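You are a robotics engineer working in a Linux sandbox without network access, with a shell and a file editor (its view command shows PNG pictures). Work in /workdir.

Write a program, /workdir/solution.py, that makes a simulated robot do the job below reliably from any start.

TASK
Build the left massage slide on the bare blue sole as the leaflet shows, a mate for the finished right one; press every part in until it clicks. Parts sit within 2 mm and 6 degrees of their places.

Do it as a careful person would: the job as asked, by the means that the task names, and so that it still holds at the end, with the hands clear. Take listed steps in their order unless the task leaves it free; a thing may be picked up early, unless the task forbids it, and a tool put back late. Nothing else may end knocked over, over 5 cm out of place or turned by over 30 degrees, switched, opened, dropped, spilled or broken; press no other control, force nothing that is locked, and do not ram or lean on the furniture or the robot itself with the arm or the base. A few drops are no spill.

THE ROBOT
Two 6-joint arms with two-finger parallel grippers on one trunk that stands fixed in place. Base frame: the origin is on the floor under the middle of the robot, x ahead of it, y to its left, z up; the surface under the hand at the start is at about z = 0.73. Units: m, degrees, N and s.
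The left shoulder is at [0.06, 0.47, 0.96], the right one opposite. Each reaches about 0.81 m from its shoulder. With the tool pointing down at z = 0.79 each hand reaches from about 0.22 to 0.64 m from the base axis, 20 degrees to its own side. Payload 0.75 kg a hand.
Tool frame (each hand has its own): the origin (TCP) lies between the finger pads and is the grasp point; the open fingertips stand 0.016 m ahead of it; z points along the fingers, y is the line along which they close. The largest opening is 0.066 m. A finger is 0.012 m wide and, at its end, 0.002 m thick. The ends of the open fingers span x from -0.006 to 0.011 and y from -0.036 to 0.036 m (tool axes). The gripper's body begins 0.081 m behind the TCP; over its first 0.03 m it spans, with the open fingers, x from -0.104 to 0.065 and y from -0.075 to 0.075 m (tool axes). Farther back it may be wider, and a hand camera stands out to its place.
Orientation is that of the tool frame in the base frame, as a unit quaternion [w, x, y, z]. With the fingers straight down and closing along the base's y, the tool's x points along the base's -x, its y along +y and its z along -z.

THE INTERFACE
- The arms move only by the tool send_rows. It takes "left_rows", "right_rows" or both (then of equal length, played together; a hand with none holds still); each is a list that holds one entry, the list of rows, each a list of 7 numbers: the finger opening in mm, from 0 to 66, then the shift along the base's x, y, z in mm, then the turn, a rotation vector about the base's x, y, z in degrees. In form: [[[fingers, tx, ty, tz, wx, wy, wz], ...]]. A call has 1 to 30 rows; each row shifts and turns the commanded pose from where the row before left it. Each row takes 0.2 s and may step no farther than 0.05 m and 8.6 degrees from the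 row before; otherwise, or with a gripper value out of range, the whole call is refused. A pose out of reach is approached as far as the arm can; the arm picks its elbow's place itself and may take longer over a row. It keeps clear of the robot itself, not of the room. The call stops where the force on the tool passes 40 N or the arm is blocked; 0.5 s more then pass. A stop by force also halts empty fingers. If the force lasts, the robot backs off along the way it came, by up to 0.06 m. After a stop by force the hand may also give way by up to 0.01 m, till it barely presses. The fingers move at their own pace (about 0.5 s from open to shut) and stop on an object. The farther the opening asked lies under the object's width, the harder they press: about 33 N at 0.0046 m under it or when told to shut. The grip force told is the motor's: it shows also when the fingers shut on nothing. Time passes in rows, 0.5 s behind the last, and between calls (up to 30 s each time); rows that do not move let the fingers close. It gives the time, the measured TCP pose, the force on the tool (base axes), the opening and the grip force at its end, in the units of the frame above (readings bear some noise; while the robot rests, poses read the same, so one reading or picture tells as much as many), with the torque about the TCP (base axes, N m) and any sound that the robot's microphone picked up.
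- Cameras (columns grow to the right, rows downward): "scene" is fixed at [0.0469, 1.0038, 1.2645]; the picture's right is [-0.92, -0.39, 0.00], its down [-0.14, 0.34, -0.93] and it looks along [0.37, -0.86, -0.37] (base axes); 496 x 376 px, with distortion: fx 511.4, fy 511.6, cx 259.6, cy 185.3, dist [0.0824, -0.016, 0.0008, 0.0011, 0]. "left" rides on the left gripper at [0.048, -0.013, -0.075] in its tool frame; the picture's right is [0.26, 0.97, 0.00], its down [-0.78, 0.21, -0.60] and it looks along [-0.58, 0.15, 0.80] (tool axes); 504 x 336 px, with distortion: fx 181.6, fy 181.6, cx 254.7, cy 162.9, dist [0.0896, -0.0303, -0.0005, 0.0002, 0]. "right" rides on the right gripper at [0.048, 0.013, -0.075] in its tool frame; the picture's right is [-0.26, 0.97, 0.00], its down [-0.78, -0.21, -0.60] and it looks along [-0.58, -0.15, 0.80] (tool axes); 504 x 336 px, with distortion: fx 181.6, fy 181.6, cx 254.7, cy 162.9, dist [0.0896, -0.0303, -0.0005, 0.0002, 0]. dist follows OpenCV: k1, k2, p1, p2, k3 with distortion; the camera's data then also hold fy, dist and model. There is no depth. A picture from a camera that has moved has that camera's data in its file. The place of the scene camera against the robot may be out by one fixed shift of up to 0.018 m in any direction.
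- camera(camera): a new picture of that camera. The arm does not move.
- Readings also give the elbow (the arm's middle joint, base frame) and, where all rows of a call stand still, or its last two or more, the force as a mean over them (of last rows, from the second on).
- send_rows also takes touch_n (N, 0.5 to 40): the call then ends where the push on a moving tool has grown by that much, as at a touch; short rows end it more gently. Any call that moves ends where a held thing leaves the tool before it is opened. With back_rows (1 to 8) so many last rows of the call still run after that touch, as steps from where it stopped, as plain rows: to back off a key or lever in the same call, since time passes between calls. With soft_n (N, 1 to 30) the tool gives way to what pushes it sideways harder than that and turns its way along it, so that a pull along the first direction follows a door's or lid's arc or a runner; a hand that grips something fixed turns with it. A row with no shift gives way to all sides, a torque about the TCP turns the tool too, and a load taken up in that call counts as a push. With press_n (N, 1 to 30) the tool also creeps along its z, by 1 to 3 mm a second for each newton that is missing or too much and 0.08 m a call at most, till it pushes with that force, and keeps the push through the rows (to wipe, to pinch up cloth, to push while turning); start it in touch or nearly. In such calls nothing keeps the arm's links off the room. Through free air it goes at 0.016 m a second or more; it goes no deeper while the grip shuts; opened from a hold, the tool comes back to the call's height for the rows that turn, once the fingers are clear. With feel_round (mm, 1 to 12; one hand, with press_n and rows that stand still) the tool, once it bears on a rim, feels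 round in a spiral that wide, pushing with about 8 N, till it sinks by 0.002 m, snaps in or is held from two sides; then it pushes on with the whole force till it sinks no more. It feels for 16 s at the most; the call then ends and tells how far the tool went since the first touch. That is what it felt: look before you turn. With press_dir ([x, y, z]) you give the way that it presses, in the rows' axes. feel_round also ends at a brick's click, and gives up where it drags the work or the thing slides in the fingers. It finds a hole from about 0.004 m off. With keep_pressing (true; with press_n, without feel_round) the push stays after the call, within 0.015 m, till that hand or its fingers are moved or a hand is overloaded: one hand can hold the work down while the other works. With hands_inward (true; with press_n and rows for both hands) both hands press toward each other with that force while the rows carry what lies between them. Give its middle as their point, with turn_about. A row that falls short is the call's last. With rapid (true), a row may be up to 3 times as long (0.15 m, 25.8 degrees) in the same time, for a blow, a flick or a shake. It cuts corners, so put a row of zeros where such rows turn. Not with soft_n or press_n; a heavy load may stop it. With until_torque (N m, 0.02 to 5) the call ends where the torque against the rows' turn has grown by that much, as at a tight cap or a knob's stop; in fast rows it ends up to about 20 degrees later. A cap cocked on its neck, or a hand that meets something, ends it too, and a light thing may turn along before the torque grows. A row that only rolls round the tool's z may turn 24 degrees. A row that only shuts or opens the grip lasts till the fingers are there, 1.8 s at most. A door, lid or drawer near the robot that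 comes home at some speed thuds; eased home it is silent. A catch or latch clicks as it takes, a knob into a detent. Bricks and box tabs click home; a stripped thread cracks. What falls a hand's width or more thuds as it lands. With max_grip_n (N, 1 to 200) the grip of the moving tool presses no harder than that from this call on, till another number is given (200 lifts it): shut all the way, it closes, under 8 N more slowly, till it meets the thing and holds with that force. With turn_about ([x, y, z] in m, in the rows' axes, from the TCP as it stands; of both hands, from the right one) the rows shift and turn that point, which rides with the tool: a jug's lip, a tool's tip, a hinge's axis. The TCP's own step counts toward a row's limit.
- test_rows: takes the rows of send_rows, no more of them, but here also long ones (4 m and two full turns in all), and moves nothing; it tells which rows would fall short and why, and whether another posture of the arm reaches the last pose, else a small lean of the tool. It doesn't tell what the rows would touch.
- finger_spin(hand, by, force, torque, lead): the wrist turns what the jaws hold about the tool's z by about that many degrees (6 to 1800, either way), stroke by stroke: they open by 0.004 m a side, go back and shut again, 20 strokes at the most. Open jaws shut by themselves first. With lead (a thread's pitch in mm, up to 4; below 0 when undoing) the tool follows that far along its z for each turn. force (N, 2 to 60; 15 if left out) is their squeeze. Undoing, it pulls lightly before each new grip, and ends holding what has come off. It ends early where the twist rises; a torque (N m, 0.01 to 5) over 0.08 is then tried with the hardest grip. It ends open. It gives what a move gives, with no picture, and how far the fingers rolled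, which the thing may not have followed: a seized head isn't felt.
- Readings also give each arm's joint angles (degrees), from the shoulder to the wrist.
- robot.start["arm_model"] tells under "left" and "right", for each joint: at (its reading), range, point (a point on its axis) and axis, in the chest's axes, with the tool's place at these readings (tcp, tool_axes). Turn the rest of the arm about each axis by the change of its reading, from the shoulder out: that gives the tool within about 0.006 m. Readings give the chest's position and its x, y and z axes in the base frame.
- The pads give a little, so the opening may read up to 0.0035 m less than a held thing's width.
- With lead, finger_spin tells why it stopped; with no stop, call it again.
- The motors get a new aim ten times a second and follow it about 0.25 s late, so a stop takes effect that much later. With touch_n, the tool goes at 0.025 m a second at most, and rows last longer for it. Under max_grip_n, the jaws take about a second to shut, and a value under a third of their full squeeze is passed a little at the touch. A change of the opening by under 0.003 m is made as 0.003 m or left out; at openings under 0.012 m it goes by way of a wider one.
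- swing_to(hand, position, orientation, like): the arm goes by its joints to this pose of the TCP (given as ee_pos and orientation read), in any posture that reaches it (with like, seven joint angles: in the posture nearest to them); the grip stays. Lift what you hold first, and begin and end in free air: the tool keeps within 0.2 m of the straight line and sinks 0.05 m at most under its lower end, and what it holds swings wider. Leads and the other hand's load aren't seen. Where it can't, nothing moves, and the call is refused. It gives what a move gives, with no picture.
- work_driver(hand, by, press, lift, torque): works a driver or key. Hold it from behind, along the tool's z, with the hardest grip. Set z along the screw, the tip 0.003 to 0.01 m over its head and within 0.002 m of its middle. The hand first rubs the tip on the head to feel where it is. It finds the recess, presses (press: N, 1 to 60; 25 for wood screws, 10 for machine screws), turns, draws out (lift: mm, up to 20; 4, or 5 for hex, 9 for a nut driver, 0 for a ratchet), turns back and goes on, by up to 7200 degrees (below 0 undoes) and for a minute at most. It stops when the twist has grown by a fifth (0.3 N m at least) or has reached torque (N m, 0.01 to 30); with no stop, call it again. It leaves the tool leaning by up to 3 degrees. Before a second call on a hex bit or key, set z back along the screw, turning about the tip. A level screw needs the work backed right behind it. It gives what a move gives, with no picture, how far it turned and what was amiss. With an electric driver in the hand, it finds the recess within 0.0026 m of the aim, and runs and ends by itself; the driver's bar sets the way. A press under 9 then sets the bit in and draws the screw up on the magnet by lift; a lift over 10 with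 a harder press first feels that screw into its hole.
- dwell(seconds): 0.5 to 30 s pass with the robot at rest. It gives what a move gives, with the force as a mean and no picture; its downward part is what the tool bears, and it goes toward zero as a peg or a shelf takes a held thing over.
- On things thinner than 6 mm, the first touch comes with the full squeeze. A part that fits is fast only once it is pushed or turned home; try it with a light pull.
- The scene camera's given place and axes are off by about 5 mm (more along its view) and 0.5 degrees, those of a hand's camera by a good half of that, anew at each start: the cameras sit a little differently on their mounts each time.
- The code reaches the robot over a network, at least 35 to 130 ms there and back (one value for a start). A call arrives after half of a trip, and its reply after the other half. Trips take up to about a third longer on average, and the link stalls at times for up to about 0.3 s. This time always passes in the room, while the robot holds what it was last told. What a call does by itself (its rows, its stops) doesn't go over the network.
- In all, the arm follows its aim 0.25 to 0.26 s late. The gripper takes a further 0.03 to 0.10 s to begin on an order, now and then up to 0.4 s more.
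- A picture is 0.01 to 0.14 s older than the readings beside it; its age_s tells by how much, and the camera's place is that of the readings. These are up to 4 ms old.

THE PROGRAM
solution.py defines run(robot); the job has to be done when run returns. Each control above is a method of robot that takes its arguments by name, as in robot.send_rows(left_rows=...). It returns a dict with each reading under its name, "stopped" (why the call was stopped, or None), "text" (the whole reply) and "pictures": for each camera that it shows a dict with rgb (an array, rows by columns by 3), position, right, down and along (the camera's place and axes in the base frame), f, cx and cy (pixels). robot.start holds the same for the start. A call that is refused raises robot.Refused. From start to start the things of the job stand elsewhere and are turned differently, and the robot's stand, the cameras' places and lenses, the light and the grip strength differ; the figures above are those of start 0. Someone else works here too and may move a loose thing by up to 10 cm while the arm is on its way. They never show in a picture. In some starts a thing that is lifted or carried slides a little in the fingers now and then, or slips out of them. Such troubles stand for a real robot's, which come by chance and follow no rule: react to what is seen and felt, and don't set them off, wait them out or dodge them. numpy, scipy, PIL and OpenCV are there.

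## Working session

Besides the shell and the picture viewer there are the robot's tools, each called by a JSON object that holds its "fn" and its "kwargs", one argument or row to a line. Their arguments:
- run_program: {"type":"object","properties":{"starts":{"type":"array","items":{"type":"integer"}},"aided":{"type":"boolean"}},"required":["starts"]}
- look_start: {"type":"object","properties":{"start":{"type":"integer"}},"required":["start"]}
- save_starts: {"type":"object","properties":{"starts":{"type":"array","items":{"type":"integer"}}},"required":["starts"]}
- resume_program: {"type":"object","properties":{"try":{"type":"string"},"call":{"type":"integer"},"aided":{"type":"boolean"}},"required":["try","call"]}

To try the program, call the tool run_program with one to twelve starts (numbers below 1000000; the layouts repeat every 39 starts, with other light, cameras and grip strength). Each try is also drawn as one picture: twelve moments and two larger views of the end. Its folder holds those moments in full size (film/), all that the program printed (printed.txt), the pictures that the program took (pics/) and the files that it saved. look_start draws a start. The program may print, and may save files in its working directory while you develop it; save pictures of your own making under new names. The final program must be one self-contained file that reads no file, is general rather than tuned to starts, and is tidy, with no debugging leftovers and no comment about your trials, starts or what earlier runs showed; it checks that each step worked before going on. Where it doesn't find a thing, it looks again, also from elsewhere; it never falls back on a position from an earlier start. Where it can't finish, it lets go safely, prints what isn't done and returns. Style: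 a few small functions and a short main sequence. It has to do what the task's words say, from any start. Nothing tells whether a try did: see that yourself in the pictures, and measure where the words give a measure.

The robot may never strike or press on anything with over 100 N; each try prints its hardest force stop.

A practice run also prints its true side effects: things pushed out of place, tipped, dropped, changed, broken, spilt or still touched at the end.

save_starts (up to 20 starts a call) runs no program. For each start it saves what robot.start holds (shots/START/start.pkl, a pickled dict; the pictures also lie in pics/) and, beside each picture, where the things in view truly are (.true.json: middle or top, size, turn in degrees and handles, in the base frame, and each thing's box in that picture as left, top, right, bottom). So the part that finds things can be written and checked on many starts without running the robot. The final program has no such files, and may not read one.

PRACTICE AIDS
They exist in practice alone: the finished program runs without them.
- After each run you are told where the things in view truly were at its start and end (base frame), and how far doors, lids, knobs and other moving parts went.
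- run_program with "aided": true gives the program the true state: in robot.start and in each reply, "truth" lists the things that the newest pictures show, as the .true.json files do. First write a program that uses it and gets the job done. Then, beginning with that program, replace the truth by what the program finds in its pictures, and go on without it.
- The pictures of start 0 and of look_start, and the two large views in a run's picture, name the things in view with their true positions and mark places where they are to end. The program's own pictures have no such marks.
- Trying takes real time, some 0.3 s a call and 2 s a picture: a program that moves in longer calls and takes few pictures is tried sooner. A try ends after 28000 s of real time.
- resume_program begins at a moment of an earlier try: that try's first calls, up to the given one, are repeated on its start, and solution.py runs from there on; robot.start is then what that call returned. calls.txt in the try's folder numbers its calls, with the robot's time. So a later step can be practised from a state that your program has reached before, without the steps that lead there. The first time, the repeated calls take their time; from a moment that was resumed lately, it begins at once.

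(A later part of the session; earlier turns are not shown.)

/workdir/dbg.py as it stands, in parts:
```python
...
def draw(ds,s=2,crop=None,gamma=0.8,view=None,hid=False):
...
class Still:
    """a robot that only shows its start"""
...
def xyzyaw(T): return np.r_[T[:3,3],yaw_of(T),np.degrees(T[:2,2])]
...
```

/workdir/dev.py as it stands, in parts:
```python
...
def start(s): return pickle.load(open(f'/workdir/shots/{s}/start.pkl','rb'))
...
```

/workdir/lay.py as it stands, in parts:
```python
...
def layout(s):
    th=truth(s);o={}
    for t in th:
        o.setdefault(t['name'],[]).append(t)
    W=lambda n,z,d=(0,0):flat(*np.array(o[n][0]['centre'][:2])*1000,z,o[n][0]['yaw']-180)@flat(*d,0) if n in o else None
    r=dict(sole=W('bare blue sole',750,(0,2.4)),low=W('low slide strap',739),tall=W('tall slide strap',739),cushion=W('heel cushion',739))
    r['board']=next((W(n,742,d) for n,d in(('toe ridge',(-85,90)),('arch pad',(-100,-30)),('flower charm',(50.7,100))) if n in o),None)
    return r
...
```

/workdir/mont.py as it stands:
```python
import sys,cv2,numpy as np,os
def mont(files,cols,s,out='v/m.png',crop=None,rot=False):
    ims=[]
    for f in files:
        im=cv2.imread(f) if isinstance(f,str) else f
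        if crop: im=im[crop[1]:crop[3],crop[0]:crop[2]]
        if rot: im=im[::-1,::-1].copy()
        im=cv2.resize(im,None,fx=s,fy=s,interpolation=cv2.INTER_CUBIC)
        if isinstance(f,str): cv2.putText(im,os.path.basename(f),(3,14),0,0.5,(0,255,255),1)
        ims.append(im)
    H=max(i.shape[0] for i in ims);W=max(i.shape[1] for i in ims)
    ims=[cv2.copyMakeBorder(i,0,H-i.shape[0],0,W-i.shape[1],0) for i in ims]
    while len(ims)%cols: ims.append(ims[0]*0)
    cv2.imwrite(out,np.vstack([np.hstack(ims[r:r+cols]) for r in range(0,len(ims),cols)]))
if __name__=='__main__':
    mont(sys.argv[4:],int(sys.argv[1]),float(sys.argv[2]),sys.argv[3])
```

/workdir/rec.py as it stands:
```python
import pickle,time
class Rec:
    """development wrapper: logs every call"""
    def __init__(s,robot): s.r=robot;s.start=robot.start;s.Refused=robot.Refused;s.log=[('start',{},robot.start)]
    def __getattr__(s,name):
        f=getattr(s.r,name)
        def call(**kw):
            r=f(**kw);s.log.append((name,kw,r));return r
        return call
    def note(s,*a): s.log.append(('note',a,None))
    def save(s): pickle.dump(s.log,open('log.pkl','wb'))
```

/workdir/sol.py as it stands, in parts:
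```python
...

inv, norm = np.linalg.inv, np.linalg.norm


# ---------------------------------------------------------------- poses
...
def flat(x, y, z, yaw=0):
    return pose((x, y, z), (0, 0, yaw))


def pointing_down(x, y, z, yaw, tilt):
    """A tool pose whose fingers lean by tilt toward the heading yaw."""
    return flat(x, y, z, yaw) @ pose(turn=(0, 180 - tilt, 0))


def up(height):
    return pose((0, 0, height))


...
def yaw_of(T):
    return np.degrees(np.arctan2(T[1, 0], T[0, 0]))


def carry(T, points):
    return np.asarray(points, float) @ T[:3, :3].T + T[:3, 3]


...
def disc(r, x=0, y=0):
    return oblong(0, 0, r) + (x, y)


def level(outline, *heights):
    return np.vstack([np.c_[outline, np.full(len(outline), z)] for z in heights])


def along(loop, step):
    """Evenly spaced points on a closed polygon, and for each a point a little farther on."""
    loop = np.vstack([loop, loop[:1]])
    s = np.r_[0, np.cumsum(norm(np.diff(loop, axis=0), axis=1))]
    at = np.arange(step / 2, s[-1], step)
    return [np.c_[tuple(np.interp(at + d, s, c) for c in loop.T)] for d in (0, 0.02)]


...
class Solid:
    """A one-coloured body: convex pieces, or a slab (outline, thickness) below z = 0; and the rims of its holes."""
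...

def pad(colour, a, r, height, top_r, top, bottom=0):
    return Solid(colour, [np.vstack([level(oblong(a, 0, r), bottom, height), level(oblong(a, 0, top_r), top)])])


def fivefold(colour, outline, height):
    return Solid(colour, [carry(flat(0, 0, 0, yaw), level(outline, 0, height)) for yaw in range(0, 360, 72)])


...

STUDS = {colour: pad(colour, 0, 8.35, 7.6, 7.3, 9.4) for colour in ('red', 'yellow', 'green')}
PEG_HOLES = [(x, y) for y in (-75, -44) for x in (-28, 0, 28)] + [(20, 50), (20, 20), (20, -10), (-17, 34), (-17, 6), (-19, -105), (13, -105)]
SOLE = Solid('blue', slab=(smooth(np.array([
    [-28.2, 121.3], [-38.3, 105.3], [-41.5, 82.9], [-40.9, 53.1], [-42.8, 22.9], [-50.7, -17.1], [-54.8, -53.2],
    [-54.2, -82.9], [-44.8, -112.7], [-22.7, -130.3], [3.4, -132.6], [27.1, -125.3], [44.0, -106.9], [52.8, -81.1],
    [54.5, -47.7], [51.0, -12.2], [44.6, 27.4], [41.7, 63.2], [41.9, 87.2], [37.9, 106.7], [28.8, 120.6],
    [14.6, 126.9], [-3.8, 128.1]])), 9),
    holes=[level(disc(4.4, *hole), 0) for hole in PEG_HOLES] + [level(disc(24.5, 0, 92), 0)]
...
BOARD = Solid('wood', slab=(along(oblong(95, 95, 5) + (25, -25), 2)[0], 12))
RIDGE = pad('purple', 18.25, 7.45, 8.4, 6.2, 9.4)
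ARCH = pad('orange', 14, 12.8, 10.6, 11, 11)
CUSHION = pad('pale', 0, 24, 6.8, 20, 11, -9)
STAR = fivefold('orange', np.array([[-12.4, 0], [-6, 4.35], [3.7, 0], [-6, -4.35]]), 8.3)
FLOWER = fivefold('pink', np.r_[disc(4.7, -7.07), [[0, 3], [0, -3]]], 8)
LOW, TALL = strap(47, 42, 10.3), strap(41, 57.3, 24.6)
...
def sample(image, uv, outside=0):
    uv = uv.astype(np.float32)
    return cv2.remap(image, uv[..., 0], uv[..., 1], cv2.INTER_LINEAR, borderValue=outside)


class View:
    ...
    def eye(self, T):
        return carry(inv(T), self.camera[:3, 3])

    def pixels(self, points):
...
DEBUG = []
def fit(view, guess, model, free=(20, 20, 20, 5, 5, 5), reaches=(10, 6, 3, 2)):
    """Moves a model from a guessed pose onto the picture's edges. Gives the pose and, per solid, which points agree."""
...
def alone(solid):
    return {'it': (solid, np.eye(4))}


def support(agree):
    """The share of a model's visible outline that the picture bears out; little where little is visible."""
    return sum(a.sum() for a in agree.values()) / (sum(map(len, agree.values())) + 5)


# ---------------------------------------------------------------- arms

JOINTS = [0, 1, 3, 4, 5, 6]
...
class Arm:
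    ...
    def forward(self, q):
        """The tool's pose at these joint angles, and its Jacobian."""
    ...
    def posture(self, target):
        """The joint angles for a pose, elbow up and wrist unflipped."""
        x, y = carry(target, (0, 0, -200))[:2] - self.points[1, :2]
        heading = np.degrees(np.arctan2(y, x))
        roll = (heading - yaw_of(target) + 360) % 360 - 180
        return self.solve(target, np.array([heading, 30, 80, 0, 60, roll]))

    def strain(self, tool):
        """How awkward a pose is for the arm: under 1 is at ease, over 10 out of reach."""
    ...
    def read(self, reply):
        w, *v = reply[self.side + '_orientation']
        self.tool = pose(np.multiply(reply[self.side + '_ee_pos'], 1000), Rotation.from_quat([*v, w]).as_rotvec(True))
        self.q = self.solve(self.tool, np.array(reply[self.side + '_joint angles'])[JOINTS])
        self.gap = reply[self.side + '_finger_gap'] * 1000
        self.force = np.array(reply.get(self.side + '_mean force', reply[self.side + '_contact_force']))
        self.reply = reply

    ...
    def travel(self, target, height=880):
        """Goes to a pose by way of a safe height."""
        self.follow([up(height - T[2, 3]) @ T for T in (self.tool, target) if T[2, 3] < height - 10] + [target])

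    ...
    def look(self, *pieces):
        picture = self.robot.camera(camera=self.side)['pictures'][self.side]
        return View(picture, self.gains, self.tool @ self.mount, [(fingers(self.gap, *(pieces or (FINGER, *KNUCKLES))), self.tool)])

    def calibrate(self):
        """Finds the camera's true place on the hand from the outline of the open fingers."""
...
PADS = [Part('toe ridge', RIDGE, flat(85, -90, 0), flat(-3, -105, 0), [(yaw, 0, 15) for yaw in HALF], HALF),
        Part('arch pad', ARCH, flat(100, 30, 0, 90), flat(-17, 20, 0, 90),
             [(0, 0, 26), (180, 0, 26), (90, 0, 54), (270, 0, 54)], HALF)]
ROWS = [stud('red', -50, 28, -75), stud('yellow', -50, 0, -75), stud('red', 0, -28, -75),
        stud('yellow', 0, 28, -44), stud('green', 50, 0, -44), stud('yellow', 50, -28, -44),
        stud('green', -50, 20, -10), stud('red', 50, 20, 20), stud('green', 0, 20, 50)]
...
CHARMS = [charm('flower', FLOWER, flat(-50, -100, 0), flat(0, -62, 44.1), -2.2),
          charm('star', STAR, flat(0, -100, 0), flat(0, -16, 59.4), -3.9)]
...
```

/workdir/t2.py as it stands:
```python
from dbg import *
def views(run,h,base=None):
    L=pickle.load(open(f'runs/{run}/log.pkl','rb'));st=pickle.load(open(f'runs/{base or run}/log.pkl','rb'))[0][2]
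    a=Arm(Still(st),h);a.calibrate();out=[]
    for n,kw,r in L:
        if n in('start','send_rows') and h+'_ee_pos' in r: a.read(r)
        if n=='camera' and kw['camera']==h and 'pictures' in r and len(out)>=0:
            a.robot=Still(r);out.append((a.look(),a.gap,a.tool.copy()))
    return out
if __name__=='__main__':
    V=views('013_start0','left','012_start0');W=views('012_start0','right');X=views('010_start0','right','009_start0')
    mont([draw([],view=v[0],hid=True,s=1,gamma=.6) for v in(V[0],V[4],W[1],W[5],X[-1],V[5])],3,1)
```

```bash
cd /workdir && cat >> sol.py <<'E'


def overlook(arm, x, y):
    """A pose from which the hand's camera sees the table round this point."""
    heading = yaw_of(arm.forward(arm.posture(pointing_down(x, y, 750, 0, 20)))[0])
    heading = np.degrees(np.arctan2(y - arm.points[1, 1], x - arm.points[1, 0]))
    return min((pointing_down(x, y, 740, heading, tilt) @ up(-190) for tilt in range(0, 41, 5)),
               key=lambda tool: arm.strain(tool) + tool[2, 2] * 8)
E
sed -i '/heading = yaw_of(arm.forward(arm.posture/d' sol.py
cat > solution.py <<'E'
import sys; sys.path.insert(0,'/workdir')
from ph import *
@runner
def run(robot):
    L,R=Arm(robot,'left'),Arm(robot,'right')
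    L.calibrate();R.calibrate()
    L.travel(overlook(L,510,190));L.look();L.travel(pointing_down(330,400,950,0,0))
    for p in((480,-110),(620,-340),(470,-370)):
        R.travel(overlook(R,*p));R.look()
E
python - <<'E'
from dbg import *
import dev
st=dev.start(0);L,R=Arm(Still(st),'left'),Arm(Still(st),'right')
for A,p in((L,(510,190)),(R,(480,-110)),(R,(620,-340)),(R,(470,-370)),(R,(380,-450)),(R,(700,-250))):
    T=overlook(A,*p);print(xyzyaw(T),A.posture(T),A.strain(T))
E
```

```text
[495.94 198.75 929.28 148.11   4.24  -2.64] [31.9  30.21 71.52 -0.   73.32 -0.04] 0.008983091775721581
[ 454.95 -131.47  927.11 -139.4     7.55    6.47] [40.6  28.26 75.67 -0.   66.11 -0.04] 8.471588080129294e-06
[ 587.86 -347.46  927.11 -166.93    9.69    2.25] [13.07 32.83 67.93 -0.   69.28 -0.04] 0.06881872680286572
[ 470.   -370.    930.   -166.29    0.      0.  ] [13.71 16.04 93.86 -0.   70.13 -0.04] 0.0
[ 380.   -450.    930.   -176.42    0.      0.  ] [  3.58  -1.57 117.63  -0.    63.98  -0.04] 0.0
[ 624.06 -276.1   912.2  -161.03   22.9     7.87] [18.97 35.38 69.47 -0.01 50.19 -0.04] 0.06801181639480539
```

{"fn": "run_program", "kwargs": {
  "starts": [2,4,7,10,12,14,19,20,30,32,36,37]
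}}

```text
start 2: the program ran to its end; ended at 13 s after 11 calls; force stops 0; side effects: none; picture: runs/020_start2/film.png
truly, at the start (base frame, m): bare blue sole middle [0.5, -0.082, 0.74], turned -172.0 degrees; heel cushion middle [0.633, -0.354, 0.74], turned 147.0 degrees; arch pad middle [0.61, 0.24, 0.743], turned 164.0 degrees; toe ridge middle [0.563, 0.128, 0.742], turned 164.0 degrees; red massage stud middle [0.471, 0.3, 0.743], turned 164.0 degrees; yellow massage stud middle [0.519, 0.286, 0.743], turned 164.0 degrees; red massage stud middle [0.458, 0.252, 0.743], turned 164.0 degrees; yellow massage stud middle [0.506, 0.238, 0.743], turned 164.0 degrees; green massage stud middle [0.567, 0.273, 0.743], turned 164.0 degrees; yellow massage stud middle [0.492, 0.19, 0.743], turned 164.0 degrees; green massage stud middle [0.554, 0.225, 0.743], turned 164.0 degrees; red massage stud middle [0.444, 0.204, 0.743], turned 164.0 degrees; green massage stud middle [0.54, 0.176, 0.743], turned 164.0 degrees; low slide strap middle [0.508, -0.329, 0.756], turned -178.0 degrees; tall slide strap middle [0.491, -0.392, 0.764], turned -176.0 degrees; flower charm middle [0.43, 0.156, 0.742], turned 164.0 degrees
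truly, at the end (base frame, m): bare blue sole middle [0.5, -0.082, 0.74], turned -172.0 degrees; heel cushion middle [0.633, -0.354, 0.74], turned 147.0 degrees; arch pad middle [0.61, 0.24, 0.743], turned 164.0 degrees; toe ridge middle [0.563, 0.128, 0.742], turned 164.0 degrees; red massage stud middle [0.471, 0.3, 0.743], turned 164.0 degrees; yellow massage stud middle [0.519, 0.286, 0.743], turned 164.0 degrees; red massage stud middle [0.458, 0.252, 0.743], turned 164.0 degrees; yellow massage stud middle [0.506, 0.238, 0.743], turned 164.0 degrees; green massage stud middle [0.567, 0.273, 0.743], turned 164.0 degrees; yellow massage stud middle [0.492, 0.19, 0.743], turned 164.0 degrees; green massage stud middle [0.554, 0.225, 0.743], turned 164.0 degrees; red massage stud middle [0.444, 0.204, 0.743], turned 164.0 degrees; green massage stud middle [0.54, 0.176, 0.743], turned 164.0 degrees; low slide strap middle [0.508, -0.329, 0.756], turned -178.0 degrees; tall slide strap middle [0.491, -0.392, 0.764], turned -176.0 degrees; flower charm middle [0.43, 0.156, 0.742], turned 164.0 degrees

start 4: the program ran to its end; ended at 13 s after 11 calls; force stops 0; side effects: none; picture: runs/020_start4/film.png
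truly, at the start (base frame, m): bare blue sole middle [0.491, -0.124, 0.74], turned 166.0 degrees; heel cushion middle [0.587, -0.345, 0.74], turned 178.0 degrees; arch pad middle [0.651, 0.191, 0.743], turned 159.0 degrees; toe ridge middle [0.594, 0.084, 0.742], turned 159.0 degrees; red massage stud middle [0.518, 0.264, 0.743], turned 159.0 degrees; yellow massage stud middle [0.565, 0.246, 0.743], turned 159.0 degrees; red massage stud middle [0.5, 0.217, 0.743], turned 159.0 degrees; yellow massage stud middle [0.547, 0.199, 0.743], turned 159.0 degrees; green massage stud middle [0.611, 0.228, 0.743], turned 159.0 degrees; yellow massage stud middle [0.529, 0.152, 0.743], turned 159.0 degrees; green massage stud middle [0.593, 0.181, 0.743], turned 159.0 degrees; red massage stud middle [0.482, 0.17, 0.743], turned 159.0 degrees; green massage stud middle [0.576, 0.134, 0.743], turned 159.0 degrees; low slide strap middle [0.49, -0.323, 0.756], turned 172.0 degrees; tall slide strap middle [0.489, -0.417, 0.764], turned -146.0 degrees; flower charm middle [0.464, 0.124, 0.742], turned 159.0 degrees
truly, at the end (base frame, m): bare blue sole middle [0.491, -0.124, 0.74], turned 166.0 degrees; heel cushion middle [0.587, -0.345, 0.74], turned 178.0 degrees; arch pad middle [0.651, 0.191, 0.743], turned 159.0 degrees; toe ridge middle [0.594, 0.084, 0.742], turned 159.0 degrees; red massage stud middle [0.518, 0.264, 0.743], turned 159.0 degrees; yellow massage stud middle [0.565, 0.246, 0.743], turned 159.0 degrees; red massage stud middle [0.5, 0.217, 0.743], turned 159.0 degrees; yellow massage stud middle [0.547, 0.199, 0.743], turned 159.0 degrees; green massage stud middle [0.611, 0.228, 0.743], turned 159.0 degrees; yellow massage stud middle [0.529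, 0.152, 0.743], turned 159.0 degrees; green massage stud middle [0.593, 0.181, 0.743], turned 159.0 degrees; red massage stud middle [0.482, 0.17, 0.743], turned 159.0 degrees; green massage stud middle [0.576, 0.134, 0.743], turned 159.0 degrees; low slide strap middle [0.49, -0.323, 0.756], turned 172.0 degrees; tall slide strap middle [0.489, -0.417, 0.764], turned -146.0 degrees; flower charm middle [0.464, 0.124, 0.742], turned 159.0 degrees

start 7: the program ran to its end; ended at 14 s after 11 calls; force stops 0; side effects: none; picture: runs/020_start7/film.png
truly, at the start (base frame, m): bare blue sole middle [0.474, -0.086, 0.74], turned -154.0 degrees; heel cushion middle [0.623, -0.289, 0.74], turned -168.0 degrees; arch pad middle [0.587, 0.252, 0.743], turned 168.0 degrees; toe ridge middle [0.548, 0.138, 0.742], turned 168.0 degrees; red massage stud middle [0.444, 0.302, 0.743], turned 168.0 degrees; yellow massage stud middle [0.493, 0.292, 0.743], turned 168.0 degrees; red massage stud middle [0.434, 0.253, 0.743], turned 168.0 degrees; yellow massage stud middle [0.483, 0.243, 0.743], turned 168.0 degrees; green massage stud middle [0.542, 0.282, 0.743], turned 168.0 degrees; yellow massage stud middle [0.473, 0.194, 0.743], turned 168.0 degrees; green massage stud middle [0.532, 0.233, 0.743], turned 168.0 degrees; red massage stud middle [0.424, 0.204, 0.743], turned 168.0 degrees; green massage stud middle [0.522, 0.184, 0.743], turned 168.0 degrees; low slide strap middle [0.511, -0.292, 0.756], turned -152.0 degrees; tall slide strap middle [0.531, -0.428, 0.764], turned 157.0 degrees; flower charm middle [0.413, 0.155, 0.742], turned 168.0 degrees
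truly, at the end (base frame, m): bare blue sole middle [0.474, -0.086, 0.74], turned -154.0 degrees; heel cushion middle [0.623, -0.289, 0.74], turned -168.0 degrees; arch pad middle [0.587, 0.252, 0.743], turned 168.0 degrees; toe ridge middle [0.548, 0.138, 0.742], turned 168.0 degrees; red massage stud middle [0.444, 0.302, 0.743], turned 168.0 degrees; yellow massage stud middle [0.493, 0.292, 0.743], turned 168.0 degrees; red massage stud middle [0.434, 0.253, 0.743], turned 168.0 degrees; yellow massage stud middle [0.483, 0.243, 0.743], turned 168.0 degrees; green massage stud middle [0.542, 0.282, 0.743], turned 168.0 degrees; yellow massage stud middle [0.473, 0.194, 0.743], turned 168.0 degrees; green massage stud middle [0.532, 0.233, 0.743], turned 168.0 degrees; red massage stud middle [0.424, 0.204, 0.743], turned 168.0 degrees; green massage stud middle [0.522, 0.184, 0.743], turned 168.0 degrees; low slide strap middle [0.511, -0.292, 0.756], turned -152.0 degrees; tall slide strap middle [0.531, -0.428, 0.764], turned 157.0 degrees; flower charm middle [0.413, 0.155, 0.742], turned 168.0 degrees

start 10: the program ran to its end; ended at 13 s after 11 calls; force stops 0; side effects: none; picture: runs/020_start10/film.png
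truly, at the start (base frame, m): bare blue sole middle [0.505, -0.139, 0.74], turned -171.0 degrees; heel cushion middle [0.595, -0.35, 0.74], turned -180.0 degrees; arch pad middle [0.566, 0.235, 0.743], turned 169.0 degrees; toe ridge middle [0.529, 0.12, 0.742], turned 169.0 degrees; red massage stud middle [0.423, 0.283, 0.743], turned 169.0 degrees; yellow massage stud middle [0.472, 0.273, 0.743], turned 169.0 degrees; red massage stud middle [0.413, 0.234, 0.743], turned 169.0 degrees; yellow massage stud middle [0.462, 0.224, 0.743], turned 169.0 degrees; green massage stud middle [0.521, 0.264, 0.743], turned 169.0 degrees; yellow massage stud middle [0.453, 0.175, 0.743], turned 169.0 degrees; green massage stud middle [0.512, 0.215, 0.743], turned 169.0 degrees; red massage stud middle [0.404, 0.184, 0.743], turned 169.0 degrees; green massage stud middle [0.502, 0.166, 0.743], turned 169.0 degrees; low slide strap middle [0.486, -0.346, 0.756], turned 170.0 degrees; tall slide strap middle [0.658, -0.283, 0.764], turned -176.0 degrees; flower charm middle [0.394, 0.136, 0.742], turned 169.0 degrees
truly, at the end (base frame, m): bare blue sole middle [0.505, -0.139, 0.74], turned -171.0 degrees; heel cushion middle [0.595, -0.35, 0.74], turned -180.0 degrees; arch pad middle [0.566, 0.235, 0.743], turned 169.0 degrees; toe ridge middle [0.529, 0.12, 0.742], turned 169.0 degrees; red massage stud middle [0.423, 0.283, 0.743], turned 169.0 degrees; yellow massage stud middle [0.472, 0.273, 0.743], turned 169.0 degrees; red massage stud middle [0.413, 0.234, 0.743], turned 169.0 degrees; yellow massage stud middle [0.462, 0.224, 0.743], turned 169.0 degrees; green massage stud middle [0.521, 0.264, 0.743], turned 169.0 degrees; yellow massage stud middle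 [0.453, 0.175, 0.743], turned 169.0 degrees; green massage stud middle [0.512, 0.215, 0.743], turned 169.0 degrees; red massage stud middle [0.404, 0.184, 0.743], turned 169.0 degrees; green massage stud middle [0.502, 0.166, 0.743], turned 169.0 degrees; low slide strap middle [0.486, -0.346, 0.756], turned 170.0 degrees; tall slide strap middle [0.658, -0.283, 0.764], turned -176.0 degrees; flower charm middle [0.394, 0.136, 0.742], turned 169.0 degrees

start 12: the program ran to its end; ended at 14 s after 11 calls; force stops 0; side effects: none; picture: runs/020_start12/film.png
truly, at the start (base frame, m): bare blue sole middle [0.492, -0.134, 0.74], turned -177.0 degrees; heel cushion middle [0.675, -0.35, 0.74], turned -172.0 degrees; arch pad middle [0.692, 0.19, 0.743], turned 151.0 degrees; toe ridge middle [0.62, 0.092, 0.742], turned 151.0 degrees; red massage stud middle [0.57, 0.28, 0.743], turned 151.0 degrees; yellow massage stud middle [0.614, 0.256, 0.743], turned 151.0 degrees; red massage stud middle [0.546, 0.237, 0.743], turned 151.0 degrees; yellow massage stud middle [0.59, 0.212, 0.743], turned 151.0 degrees; green massage stud middle [0.658, 0.232, 0.743], turned 151.0 degrees; yellow massage stud middle [0.565, 0.169, 0.743], turned 151.0 degrees; green massage stud middle [0.633, 0.188, 0.743], turned 151.0 degrees; red massage stud middle [0.522, 0.193, 0.743], turned 151.0 degrees; green massage stud middle [0.609, 0.144, 0.743], turned 151.0 degrees; low slide strap middle [0.5, -0.341, 0.756], turned -180.0 degrees; tall slide strap middle [0.543, -0.41, 0.764], turned -176.0 degrees; flower charm middle [0.497, 0.15, 0.742], turned 151.0 degrees
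truly, at the end (base frame, m): bare blue sole middle [0.492, -0.134, 0.74], turned -177.0 degrees; heel cushion middle [0.675, -0.35, 0.74], turned -172.0 degrees; arch pad middle [0.692, 0.19, 0.743], turned 151.0 degrees; toe ridge middle [0.62, 0.092, 0.742], turned 151.0 degrees; red massage stud middle [0.57, 0.28, 0.743], turned 151.0 degrees; yellow massage stud middle [0.614, 0.256, 0.743], turned 151.0 degrees; red massage stud middle [0.546, 0.237, 0.743], turned 151.0 degrees; yellow massage stud middle [0.59, 0.212, 0.743], turned 151.0 degrees; green massage stud middle [0.658, 0.232, 0.743], turned 151.0 degrees; yellow massage stud middle [0.565, 0.169, 0.743], turned 151.0 degrees; green massage stud middle [0.633, 0.188, 0.743], turned 151.0 degrees; red massage stud middle [0.522, 0.193, 0.743], turned 151.0 degrees; green massage stud middle [0.609, 0.144, 0.743], turned 151.0 degrees; low slide strap middle [0.5, -0.341, 0.756], turned -180.0 degrees; tall slide strap middle [0.543, -0.41, 0.764], turned -176.0 degrees; flower charm middle [0.497, 0.15, 0.742], turned 151.0 degrees

start 14: the program ran to its end; ended at 14 s after 11 calls; force stops 0; side effects: none; picture: runs/020_start14/film.png
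truly, at the start (base frame, m): bare blue sole middle [0.48, -0.125, 0.74], turned 177.0 degrees; heel cushion middle [0.618, -0.327, 0.74], turned -157.0 degrees; arch pad middle [0.503, 0.244, 0.743], turned 170.0 degrees; toe ridge middle [0.468, 0.128, 0.742], turned 170.0 degrees; red massage stud middle [0.359, 0.289, 0.743], turned 170.0 degrees; yellow massage stud middle [0.408, 0.28, 0.743], turned 170.0 degrees; red massage stud middle [0.35, 0.24, 0.743], turned 170.0 degrees; yellow massage stud middle [0.399, 0.231, 0.743], turned 170.0 degrees; green massage stud middle [0.457, 0.272, 0.743], turned 170.0 degrees; yellow massage stud middle [0.391, 0.182, 0.743], turned 170.0 degrees; green massage stud middle [0.449, 0.223, 0.743], turned 170.0 degrees; red massage stud middle [0.342, 0.19, 0.743], turned 170.0 degrees; green massage stud middle [0.44, 0.173, 0.743], turned 170.0 degrees; low slide strap middle [0.446, -0.311, 0.756], turned 171.0 degrees; tall slide strap middle [0.449, -0.461, 0.764], turned -158.0 degrees; flower charm middle [0.332, 0.141, 0.742], turned 170.0 degrees
truly, at the end (base frame, m): bare blue sole middle [0.48, -0.125, 0.74], turned 177.0 degrees; heel cushion middle [0.618, -0.327, 0.74], turned -157.0 degrees; arch pad middle [0.503, 0.244, 0.743], turned 170.0 degrees; toe ridge middle [0.468, 0.128, 0.742], turned 170.0 degrees; red massage stud middle [0.359, 0.289, 0.743], turned 170.0 degrees; yellow massage stud middle [0.408, 0.28, 0.743], turned 170.0 degrees; red massage stud middle [0.35, 0.24, 0.743], turned 170.0 degrees; yellow massage stud middle [0.399, 0.231, 0.743], turned 170.0 degrees; green massage stud middle [0.457, 0.272, 0.743], turned 170.0 degrees; yellow massage stud middle [0.391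, 0.182, 0.743], turned 170.0 degrees; green massage stud middle [0.449, 0.223, 0.743], turned 170.0 degrees; red massage stud middle [0.342, 0.19, 0.743], turned 170.0 degrees; green massage stud middle [0.44, 0.173, 0.743], turned 170.0 degrees; low slide strap middle [0.446, -0.311, 0.756], turned 171.0 degrees; tall slide strap middle [0.449, -0.461, 0.764], turned -158.0 degrees; flower charm middle [0.332, 0.141, 0.742], turned 170.0 degrees

start 19: the program ran to its end; ended at 13 s after 11 calls; force stops 0; side effects: none; picture: runs/020_start19/film.png
truly, at the start (base frame, m): bare blue sole middle [0.463, -0.123, 0.74], turned 173.0 degrees; heel cushion middle [0.657, -0.349, 0.74], turned 158.0 degrees; arch pad middle [0.634, 0.269, 0.743], turned -160.0 degrees; toe ridge middle [0.661, 0.151, 0.742], turned -160.0 degrees; red massage stud middle [0.486, 0.237, 0.743], turned -160.0 degrees; yellow massage stud middle [0.533, 0.254, 0.743], turned -160.0 degrees; red massage stud middle [0.503, 0.19, 0.743], turned -160.0 degrees; yellow massage stud middle [0.55, 0.207, 0.743], turned -160.0 degrees; green massage stud middle [0.58, 0.271, 0.743], turned -160.0 degrees; yellow massage stud middle [0.567, 0.16, 0.743], turned -160.0 degrees; green massage stud middle [0.597, 0.224, 0.743], turned -160.0 degrees; red massage stud middle [0.52, 0.143, 0.743], turned -160.0 degrees; green massage stud middle [0.614, 0.177, 0.743], turned -160.0 degrees; low slide strap middle [0.523, -0.335, 0.756], turned -177.0 degrees; tall slide strap middle [0.44, -0.39, 0.764], turned 180.0 degrees; flower charm middle [0.536, 0.096, 0.742], turned -160.0 degrees
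truly, at the end (base frame, m): bare blue sole middle [0.463, -0.123, 0.74], turned 173.0 degrees; heel cushion middle [0.657, -0.349, 0.74], turned 158.0 degrees; arch pad middle [0.634, 0.269, 0.743], turned -160.0 degrees; toe ridge middle [0.661, 0.151, 0.742], turned -160.0 degrees; red massage stud middle [0.486, 0.237, 0.743], turned -160.0 degrees; yellow massage stud middle [0.533, 0.254, 0.743], turned -160.0 degrees; red massage stud middle [0.503, 0.19, 0.743], turned -160.0 degrees; yellow massage stud middle [0.55, 0.207, 0.743], turned -160.0 degrees; green massage stud middle [0.58, 0.271, 0.743], turned -160.0 degrees; yellow massage stud middle [0.567, 0.16, 0.743], turned -160.0 degrees; green massage stud middle [0.597, 0.224, 0.743], turned -160.0 degrees; red massage stud middle [0.52, 0.143, 0.743], turned -160.0 degrees; green massage stud middle [0.614, 0.177, 0.743], turned -160.0 degrees; low slide strap middle [0.523, -0.335, 0.756], turned -177.0 degrees; tall slide strap middle [0.44, -0.39, 0.764], turned 180.0 degrees; flower charm middle [0.536, 0.096, 0.742], turned -160.0 degrees

start 20: the program ran to its end; ended at 13 s after 11 calls; force stops 0; side effects: none; picture: runs/020_start20/film.png
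truly, at the start (base frame, m): bare blue sole middle [0.476, -0.112, 0.74], turned 162.0 degrees; heel cushion middle [0.66, -0.316, 0.74], turned -168.0 degrees; arch pad middle [0.674, 0.21, 0.743], turned 161.0 degrees; toe ridge middle [0.621, 0.101, 0.742], turned 161.0 degrees; red massage stud middle [0.539, 0.277, 0.743], turned 161.0 degrees; yellow massage stud middle [0.586, 0.261, 0.743], turned 161.0 degrees; red massage stud middle [0.522, 0.23, 0.743], turned 161.0 degrees; yellow massage stud middle [0.57, 0.214, 0.743], turned 161.0 degrees; green massage stud middle [0.633, 0.245, 0.743], turned 161.0 degrees; yellow massage stud middle [0.553, 0.167, 0.743], turned 161.0 degrees; green massage stud middle [0.617, 0.198, 0.743], turned 161.0 degrees; red massage stud middle [0.506, 0.183, 0.743], turned 161.0 degrees; green massage stud middle [0.601, 0.15, 0.743], turned 161.0 degrees; low slide strap middle [0.393, -0.306, 0.756], turned 155.0 degrees; tall slide strap middle [0.554, -0.327, 0.764], turned 146.0 degrees; flower charm middle [0.489, 0.136, 0.742], turned 161.0 degrees
truly, at the end (base frame, m): bare blue sole middle [0.476, -0.112, 0.74], turned 162.0 degrees; heel cushion middle [0.66, -0.316, 0.74], turned -168.0 degrees; arch pad middle [0.674, 0.21, 0.743], turned 161.0 degrees; toe ridge middle [0.621, 0.101, 0.742], turned 161.0 degrees; red massage stud middle [0.539, 0.277, 0.743], turned 161.0 degrees; yellow massage stud middle [0.586, 0.261, 0.743], turned 161.0 degrees; red massage stud middle [0.522, 0.23, 0.743], turned 161.0 degrees; yellow massage stud middle [0.57, 0.214, 0.743], turned 161.0 degrees; green massage stud middle [0.633, 0.245, 0.743], turned 161.0 degrees; yellow massage stud middle [0.553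, 0.167, 0.743], turned 161.0 degrees; green massage stud middle [0.617, 0.198, 0.743], turned 161.0 degrees; red massage stud middle [0.506, 0.183, 0.743], turned 161.0 degrees; green massage stud middle [0.601, 0.15, 0.743], turned 161.0 degrees; low slide strap middle [0.393, -0.306, 0.756], turned 155.0 degrees; tall slide strap middle [0.554, -0.327, 0.764], turned 146.0 degrees; flower charm middle [0.489, 0.136, 0.742], turned 161.0 degrees

start 30: the program ran to its end; ended at 13 s after 11 calls; force stops 0; side effects: none; picture: runs/020_start30/film.png
truly, at the start (base frame, m): bare blue sole middle [0.485, -0.073, 0.74], turned -180.0 degrees; heel cushion middle [0.542, -0.252, 0.74], turned 176.0 degrees; arch pad middle [0.606, 0.229, 0.743], turned 154.0 degrees; toe ridge middle [0.541, 0.127, 0.742], turned 154.0 degrees; red massage stud middle [0.48, 0.312, 0.743], turned 154.0 degrees; yellow massage stud middle [0.525, 0.29, 0.743], turned 154.0 degrees; red massage stud middle [0.458, 0.267, 0.743], turned 154.0 degrees; yellow massage stud middle [0.503, 0.245, 0.743], turned 154.0 degrees; green massage stud middle [0.57, 0.269, 0.743], turned 154.0 degrees; yellow massage stud middle [0.482, 0.2, 0.743], turned 154.0 degrees; green massage stud middle [0.548, 0.224, 0.743], turned 154.0 degrees; red massage stud middle [0.437, 0.222, 0.743], turned 154.0 degrees; green massage stud middle [0.527, 0.179, 0.743], turned 154.0 degrees; low slide strap middle [0.405, -0.285, 0.756], turned 166.0 degrees; tall slide strap middle [0.525, -0.432, 0.764], turned -169.0 degrees; flower charm middle [0.414, 0.177, 0.742], turned 154.0 degrees
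truly, at the end (base frame, m): bare blue sole middle [0.485, -0.073, 0.74], turned -180.0 degrees; heel cushion middle [0.542, -0.252, 0.74], turned 176.0 degrees; arch pad middle [0.606, 0.229, 0.743], turned 154.0 degrees; toe ridge middle [0.541, 0.127, 0.742], turned 154.0 degrees; red massage stud middle [0.48, 0.312, 0.743], turned 154.0 degrees; yellow massage stud middle [0.525, 0.29, 0.743], turned 154.0 degrees; red massage stud middle [0.458, 0.267, 0.743], turned 154.0 degrees; yellow massage stud middle [0.503, 0.245, 0.743], turned 154.0 degrees; green massage stud middle [0.57, 0.269, 0.743], turned 154.0 degrees; yellow massage stud middle [0.482, 0.2, 0.743], turned 154.0 degrees; green massage stud middle [0.548, 0.224, 0.743], turned 154.0 degrees; red massage stud middle [0.437, 0.222, 0.743], turned 154.0 degrees; green massage stud middle [0.527, 0.179, 0.743], turned 154.0 degrees; low slide strap middle [0.405, -0.285, 0.756], turned 166.0 degrees; tall slide strap middle [0.525, -0.432, 0.764], turned -169.0 degrees; flower charm middle [0.414, 0.177, 0.742], turned 154.0 degrees

start 32: the program ran to its end; ended at 14 s after 11 calls; force stops 0; side effects: none; picture: runs/020_start32/film.png
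truly, at the start (base frame, m): bare blue sole middle [0.47, -0.086, 0.74], turned 179.0 degrees; heel cushion middle [0.626, -0.334, 0.74], turned -175.0 degrees; arch pad middle [0.59, 0.253, 0.743], turned 169.0 degrees; toe ridge middle [0.554, 0.138, 0.742], turned 169.0 degrees; red massage stud middle [0.447, 0.3, 0.743], turned 169.0 degrees; yellow massage stud middle [0.496, 0.291, 0.743], turned 169.0 degrees; red massage stud middle [0.437, 0.251, 0.743], turned 169.0 degrees; yellow massage stud middle [0.487, 0.242, 0.743], turned 169.0 degrees; green massage stud middle [0.545, 0.282, 0.743], turned 169.0 degrees; yellow massage stud middle [0.477, 0.193, 0.743], turned 169.0 degrees; green massage stud middle [0.536, 0.233, 0.743], turned 169.0 degrees; red massage stud middle [0.428, 0.202, 0.743], turned 169.0 degrees; green massage stud middle [0.527, 0.184, 0.743], turned 169.0 degrees; low slide strap middle [0.413, -0.322, 0.756], turned -156.0 degrees; tall slide strap middle [0.534, -0.354, 0.764], turned 180.0 degrees; flower charm middle [0.418, 0.153, 0.742], turned 169.0 degrees
truly, at the end (base frame, m): bare blue sole middle [0.47, -0.086, 0.74], turned 179.0 degrees; heel cushion middle [0.626, -0.334, 0.74], turned -175.0 degrees; arch pad middle [0.59, 0.253, 0.743], turned 169.0 degrees; toe ridge middle [0.554, 0.138, 0.742], turned 169.0 degrees; red massage stud middle [0.447, 0.3, 0.743], turned 169.0 degrees; yellow massage stud middle [0.496, 0.291, 0.743], turned 169.0 degrees; red massage stud middle [0.437, 0.251, 0.743], turned 169.0 degrees; yellow massage stud middle [0.487, 0.242, 0.743], turned 169.0 degrees; green massage stud middle [0.545, 0.282, 0.743], turned 169.0 degrees; yellow massage stud middle [0.477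, 0.193, 0.743], turned 169.0 degrees; green massage stud middle [0.536, 0.233, 0.743], turned 169.0 degrees; red massage stud middle [0.428, 0.202, 0.743], turned 169.0 degrees; green massage stud middle [0.527, 0.184, 0.743], turned 169.0 degrees; low slide strap middle [0.413, -0.322, 0.756], turned -156.0 degrees; tall slide strap middle [0.534, -0.354, 0.764], turned 180.0 degrees; flower charm middle [0.418, 0.153, 0.742], turned 169.0 degrees

start 36: the program ran to its end; ended at 14 s after 11 calls; force stops 0; side effects: none; picture: runs/020_start36/film.png
truly, at the start (base frame, m): bare blue sole middle [0.465, -0.078, 0.74], turned 177.0 degrees; heel cushion middle [0.69, -0.307, 0.74], turned 161.0 degrees; arch pad middle [0.515, 0.26, 0.743], turned -175.0 degrees; toe ridge middle [0.51, 0.139, 0.742], turned -175.0 degrees; red massage stud middle [0.364, 0.268, 0.743], turned -175.0 degrees; yellow massage stud middle [0.414, 0.272, 0.743], turned -175.0 degrees; red massage stud middle [0.368, 0.218, 0.743], turned -175.0 degrees; yellow massage stud middle [0.418, 0.222, 0.743], turned -175.0 degrees; green massage stud middle [0.464, 0.276, 0.743], turned -175.0 degrees; yellow massage stud middle [0.422, 0.172, 0.743], turned -175.0 degrees; green massage stud middle [0.468, 0.226, 0.743], turned -175.0 degrees; red massage stud middle [0.372, 0.168, 0.743], turned -175.0 degrees; green massage stud middle [0.472, 0.176, 0.743], turned -175.0 degrees; low slide strap middle [0.509, -0.285, 0.756], turned 158.0 degrees; tall slide strap middle [0.573, -0.364, 0.764], turned -172.0 degrees; flower charm middle [0.375, 0.118, 0.742], turned -175.0 degrees
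truly, at the end (base frame, m): bare blue sole middle [0.465, -0.078, 0.74], turned 177.0 degrees; heel cushion middle [0.69, -0.307, 0.74], turned 161.0 degrees; arch pad middle [0.515, 0.26, 0.743], turned -175.0 degrees; toe ridge middle [0.51, 0.139, 0.742], turned -175.0 degrees; red massage stud middle [0.364, 0.268, 0.743], turned -175.0 degrees; yellow massage stud middle [0.414, 0.272, 0.743], turned -175.0 degrees; red massage stud middle [0.368, 0.218, 0.743], turned -175.0 degrees; yellow massage stud middle [0.418, 0.222, 0.743], turned -175.0 degrees; green massage stud middle [0.464, 0.276, 0.743], turned -175.0 degrees; yellow massage stud middle [0.422, 0.172, 0.743], turned -175.0 degrees; green massage stud middle [0.468, 0.226, 0.743], turned -175.0 degrees; red massage stud middle [0.372, 0.168, 0.743], turned -175.0 degrees; green massage stud middle [0.472, 0.176, 0.743], turned -175.0 degrees; low slide strap middle [0.509, -0.285, 0.756], turned 158.0 degrees; tall slide strap middle [0.573, -0.364, 0.764], turned -172.0 degrees; flower charm middle [0.375, 0.118, 0.742], turned -175.0 degrees

start 37: the program ran to its end; ended at 13 s after 11 calls; force stops 0; side effects: none; picture: runs/020_start37/film.png
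truly, at the start (base frame, m): bare blue sole middle [0.502, -0.129, 0.74], turned -175.0 degrees; heel cushion middle [0.664, -0.348, 0.74], turned 178.0 degrees; arch pad middle [0.549, 0.179, 0.743], turned 145.0 degrees; toe ridge middle [0.468, 0.09, 0.742], turned 145.0 degrees; red massage stud middle [0.438, 0.282, 0.743], turned 145.0 degrees; yellow massage stud middle [0.479, 0.253, 0.743], turned 145.0 degrees; red massage stud middle [0.409, 0.241, 0.743], turned 145.0 degrees; yellow massage stud middle [0.45, 0.212, 0.743], turned 145.0 degrees; green massage stud middle [0.52, 0.225, 0.743], turned 145.0 degrees; yellow massage stud middle [0.421, 0.171, 0.743], turned 145.0 degrees; green massage stud middle [0.491, 0.184, 0.743], turned 145.0 degrees; red massage stud middle [0.38, 0.2, 0.743], turned 145.0 degrees; green massage stud middle [0.462, 0.143, 0.743], turned 145.0 degrees; low slide strap middle [0.405, -0.323, 0.756], turned -157.0 degrees; tall slide strap middle [0.554, -0.306, 0.764], turned -172.0 degrees; flower charm middle [0.351, 0.159, 0.742], turned 145.0 degrees
truly, at the end (base frame, m): bare blue sole middle [0.502, -0.129, 0.74], turned -175.0 degrees; heel cushion middle [0.664, -0.348, 0.74], turned 178.0 degrees; arch pad middle [0.549, 0.179, 0.743], turned 145.0 degrees; toe ridge middle [0.468, 0.09, 0.742], turned 145.0 degrees; red massage stud middle [0.438, 0.282, 0.743], turned 145.0 degrees; yellow massage stud middle [0.479, 0.253, 0.743], turned 145.0 degrees; red massage stud middle [0.409, 0.241, 0.743], turned 145.0 degrees; yellow massage stud middle [0.45, 0.212, 0.743], turned 145.0 degrees; green massage stud middle [0.52, 0.225, 0.743], turned 145.0 degrees; yellow massage stud middle [0.421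, 0.171, 0.743], turned 145.0 degrees; green massage stud middle [0.491, 0.184, 0.743], turned 145.0 degrees; red massage stud middle [0.38, 0.2, 0.743], turned 145.0 degrees; green massage stud middle [0.462, 0.143, 0.743], turned 145.0 degrees; low slide strap middle [0.405, -0.323, 0.756], turned -157.0 degrees; tall slide strap middle [0.554, -0.306, 0.764], turned -172.0 degrees; flower charm middle [0.351, 0.159, 0.742], turned 145.0 degrees
```

```bash
cd /workdir && python - <<'E'
s=open('sol.py').read()
s=s.replace('''def pad(colour, a, r, height, top_r, top, bottom=0):''','''def pegged(solid, r, length, *places):
    return Solid(solid.colour, solid.pieces + [level(disc(r, x), -length, 0) for x in places])


def sunk(solid, depth=0):
    """What stands out of a surface at this height."""
    return Solid(solid.colour, [np.maximum(p, (-999, -999, depth)) for p in solid.pieces if p[:, 2].max() > depth])


def pad(colour, a, r, height, top_r, top, bottom=0):''')
s=s.replace("STUDS = {colour: pad(colour, 0, 8.35, 7.6, 7.3, 9.4) for colour","STUDS = {colour: pegged(pad(colour, 0, 8.35, 7.6, 7.3, 9.4), 4, 8.6, 0) for colour")
s=s.replace("RIDGE = pad('purple', 18.25, 7.45, 8.4, 6.2, 9.4)","RIDGE = pegged(pad('purple', 18.25, 7.45, 8.4, 6.2, 9.4), 4, 8.6, -16, 16)")
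s=s.replace("ARCH = pad('orange', 14, 12.8, 10.6, 11, 11)","ARCH = pegged(pad('orange', 14, 12.8, 10.6, 11, 11), 4, 8.6, -14, 14)")
s=s.replace("STAR = fivefold('orange', np.array([[-12.4, 0], [-6, 4.35], [3.7, 0], [-6, -4.35]]), 8.3)","STAR = pegged(fivefold('orange', np.array([[-12.4, 0], [-6, 4.35], [3.7, 0], [-6, -4.35]]), 8.3), 3, 6.6, 0)")
s=s.replace("FLOWER = fivefold('pink', np.r_[disc(4.7, -7.07), [[0, 3], [0, -3]]], 8)","FLOWER = pegged(fivefold('pink', np.r_[disc(4.7, -7.07), [[0, 3], [0, -3]]], 8), 3, 6.6, 0)")
s=s.replace('''# ---------------------------------------------------------------- arms
''','''def probes(model, floor):
    """Points that lie inside a model's solids or on the table round it, by colour."""
    found, corners = {}, []
    for solid, place in model.values():
        for piece in solid.pieces or [level(solid.slab[0], 0)]:
            piece = carry(place, piece)
            corners.append(piece[:, :2])
            inside = piece[np.linspace(0, len(piece) - 1, 20 if solid.slab else 4).astype(int)]
            found.setdefault(solid.colour, []).extend(0.7 * inside + 0.3 * piece.mean(0))
    grown = (np.vstack(corners)[:, None] + disc(12)[::4]).reshape(-1, 2).astype(np.float32)
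    ring = along(cv2.convexHull(grown)[:, 0], 1)[0]
    found['table'] = level(ring[::len(ring) // 20], floor)
    return {colour: np.array(points)[::1 + len(points) // 30] for colour, points in found.items()}


def search(view, model, centre, radius=160):
    """The three likeliest poses of a model that lies on the table near the point centre."""
    spots = np.mgrid[-radius:radius:7, -radius:radius:7, 0:1].reshape(3, -1).T + centre
    yaws, scores = range(0, 360, 10), 0
    for colour, points in probes(model, TABLE - centre[2]).items():
        share = cv2.GaussianBlur(np.where(view.hidden, np.float32(0.3), view.share[colour]), (0, 0), 1.5)
        turned = [(spots[:, None] + carry(flat(0, 0, 0, yaw), points)).reshape(-1, 3) for yaw in yaws]
        scores += np.array([sample(share, view.pixels(p).reshape(len(spots), -1, 2), 0.3).mean(1) for p in turned])
    for _ in range(3):
        yaw, spot = np.unravel_index(scores.argmax(), scores.shape)
        yield flat(*spots[spot], yaws[yaw])
        scores[np.ix_((yaw + np.arange(-3, 4)) % 18 + np.array([[0], [18]]).repeat(7, 1).ravel()[:7] * 0, norm(spots - spots[spot], axis=1) < 25)] = 0
        scores[np.ix_((yaw + np.arange(-3, 4)) % 36, norm(spots - spots[spot], axis=1) < 25)] = 0


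# ---------------------------------------------------------------- arms
''')
s=s.replace('''        scores[np.ix_((yaw + np.arange(-3, 4)) % 18 + np.array([[0], [18]]).repeat(7, 1).ravel()[:7] * 0, norm(spots - spots[spot], axis=1) < 25)] = 0
        scores[np.ix_((yaw + np.arange(-3, 4)) % 36, norm(spots - spots[spot], axis=1) < 25)] = 0
''','''        scores[:, norm(spots - spots[spot], axis=1) < 25] = 0
''')
s=s.replace("inv, norm = np.linalg.inv, np.linalg.norm\n","inv, norm = np.linalg.inv, np.linalg.norm\nTABLE = 730\n")
open('sol.py','w').write(s)
E
cat > z3.py <<'E'
from dbg import *
from t2 import views
import lay,time,sys
bm={'board':(BOARD,np.eye(4)),**{p.name:(sunk(p.solid),p.rest) for p in PADS+ROWS+CHARMS}}
TH={'board':(bm,742),'sole':(alone(SOLE),750),'cushion':(alone(CUSHION),739),'low':(alone(LOW),739),'tall':(alone(TALL),739)}
ims=[]
for s in map(int,sys.argv[1:]):
    l=lay.layout(s);VL=views(f'020_start{s}','left');VR=views(f'020_start{s}','right');out=[]
    jobs=[('board',VL[-1],(510,190)),('sole',VR[-3],(480,-110)),('sole',VR[-2],(620,-240))]+[(k,v,c) for k in('cushion','low','tall') for v,c in((VR[-2],(620,-340)),(VR[-1],(470,-370)))]
    ds={}
    for k,v,c in jobs:
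        model,z=TH[k];res=[];t=time.time()
        for g in search(v[0],model,(*c,z)):
            T,ag=fit(v[0],g,model,(15,15,8,3,3,10),(10,6,3,2))
            if ag: res.append((support(ag),norm((T-l[k])[:2,3]),DEBUG[-1]))
        b=max(res,key=lambda r:r[0]);ds.setdefault(id(v),[]).append(b[2])
        out.append(k[:4]+' '+','.join(f"{r[0]:.2f}{'*' if r[1]<25 else ''}" for r in res)+f" n{len(b[2]['r'])}")
    print(s,' | '.join(out))
    ims+=[draw(d,s=1) for d in ds.values()]
mont(ims[:12],4,.8)
E
time python z3.py 2 4 7 10 12 14 19 20 30 32 36 37
```

```text
2 boar 0.85*,0.34,0.43 n1131 | sole 0.17,0.97*,0.11 n907 | sole 0.13,0.02,0.10 n598 | cush 0.90*,0.90*,0.10* n182 | cush 0.15,0.41,0.11 n182 | low 0.23,0.30,0.42 n469 | low 0.95*,0.46,0.38 n507 | tall 0.16,0.11,0.27 n498 | tall 0.74,0.30,0.90* n505
4 boar 0.87*,0.43,0.37 n1369 | sole 0.17,0.15*,0.20 n831 | sole 0.07,0.06,0.04 n645 | cush 0.93*,0.02,0.04* n182 | cush 0.79*,0.25,0.08 n182 | low 0.21,0.15,0.11 n473 | low 0.95*,0.36,0.63 n535 | tall 0.43,0.18,0.15 n481 | tall 0.60,0.90*,0.34 n572
7 boar 0.87*,0.32,0.36 n974 | sole 0.17,0.98*,0.21 n973 | sole 0.12,0.07,0.06 n469 | cush 0.95*,0.09,0.06 n182 | cush 0.33,0.18,0.48 n182 | low 0.17,0.11,0.08 n468 | low 0.97*,0.74,0.68 n391 | tall 0.17,0.07,0.04 n484 | tall 0.86,0.98*,0.45* n387
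10 boar 0.86*,0.35,0.35 n909 | sole 0.20,0.14*,0.10 n1020 | sole 0.08,0.14,0.10 n230 | cush 0.81*,0.21,0.35 n182 | cush 0.90*,0.24,0.42 n182 | low 0.25,0.83,0.33 n411 | low 0.94*,0.42,0.19 n548 | tall 0.24,0.21,0.89* n446 | tall 0.70,0.38*,0.41 n532
12 boar 0.89*,0.37,0.00 n1344 | sole 0.16,0.14*,0.15 n969 | sole 0.09,0.09,0.06 n647 | cush 0.91*,0.40,0.01 n182 | cush 0.21,0.22,0.45 n182 | low 0.19,0.30,0.37 n479 | low 0.98*,0.66,0.26 n532 | tall 0.20,0.37,0.29 n538 | tall 0.76,0.92*,0.27 n492
14 boar 0.83*,0.15,0.19 n506 | sole 0.98*,0.17,0.15* n912 | sole 0.00,0.02,0.04 n954 | cush 0.86*,0.04,0.02 n182 | cush 0.84*,0.33,0.07 n182 | low 0.40,0.18,0.23 n506 | low 0.94*,0.32,0.53 n335 | tall 0.47,0.29,0.32 n534 | tall 0.82*,0.22,0.31 n543
19 boar 0.86*,0.37,0.41 n1236 | sole 0.14,0.13*,0.20 n828 | sole 0.07,0.10,0.06 n544 | cush 0.90*,0.22,0.06* n182 | cush 0.35,0.43,0.33 n182 | low 0.16,0.31,0.26 n611 | low 0.97*,0.16,0.95 n515 | tall 0.14,0.46,0.15 n539 | tall 0.85,0.24,0.97* n383
20 boar 0.91*,0.39,0.40 n1335 | sole 0.15*,0.19,0.22* n813 | sole 0.08,0.08,0.06 n606 | cush 0.95*,0.32,0.20 n182 | cush 0.24,0.00,0.08 n110 | low 0.19,0.29,0.28 n512 | low 0.42,0.67,0.23 n394 | tall 0.20,0.36,0.30 n534 | tall 0.31*,0.42,0.23 n495
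30 boar 0.91*,0.37,0.17 n945 | sole 0.21,0.99*,0.12 n801 | sole 0.11,0.13,0.17 n593 | cush 0.02,0.07,0.02 n134 | cush 0.18,0.00,0.11 n182 | low 0.38,0.21,0.10 n480 | low 0.59,0.25,0.19 n495 | tall 0.25,0.27,0.18 n487 | tall 0.90*,0.21,0.32 n519
32 boar 0.88*,0.34,0.22 n1053 | sole 0.12*,0.14*,0.18 n879 | sole 0.14,0.05,0.05 n555 | cush 0.97*,0.35,0.97* n182 | cush 0.83*,0.27,0.27 n182 | low 0.42,0.35,0.34 n498 | low 0.79,0.45,0.67 n508 | tall 0.32,0.22,0.30 n525 | tall 0.94*,0.44*,0.34 n518
36 boar 0.85*,0.34*,0.06 n748 | sole 0.16,0.99*,0.27* n881 | sole 0.12,0.07,0.02 n704 | cush 0.95*,0.23,0.34 n182 | cush 0.35,0.08,0.33 n182 | low 0.26,0.15,0.34 n480 | low 0.91,0.93*,0.79 n522 | tall 0.25,0.17,0.53 n501 | tall 0.97*,0.35*,0.59 n531
37 boar 0.86*,0.31,0.33 n777 | sole 0.21,0.98*,0.17 n974 | sole 0.00,0.00,0.00 n865 | cush 0.91*,0.32,0.05 n182 | cush 0.26,0.43,0.08 n155 | low 0.14,0.16,0.23 n530 | low 0.84,0.18,0.19 n385 | tall 0.42,0.19,0.21 n372 | tall 0.91*,0.22,0.22 n427
real	0m50.303s
user	0m48.651s
sys	0m1.772s
```

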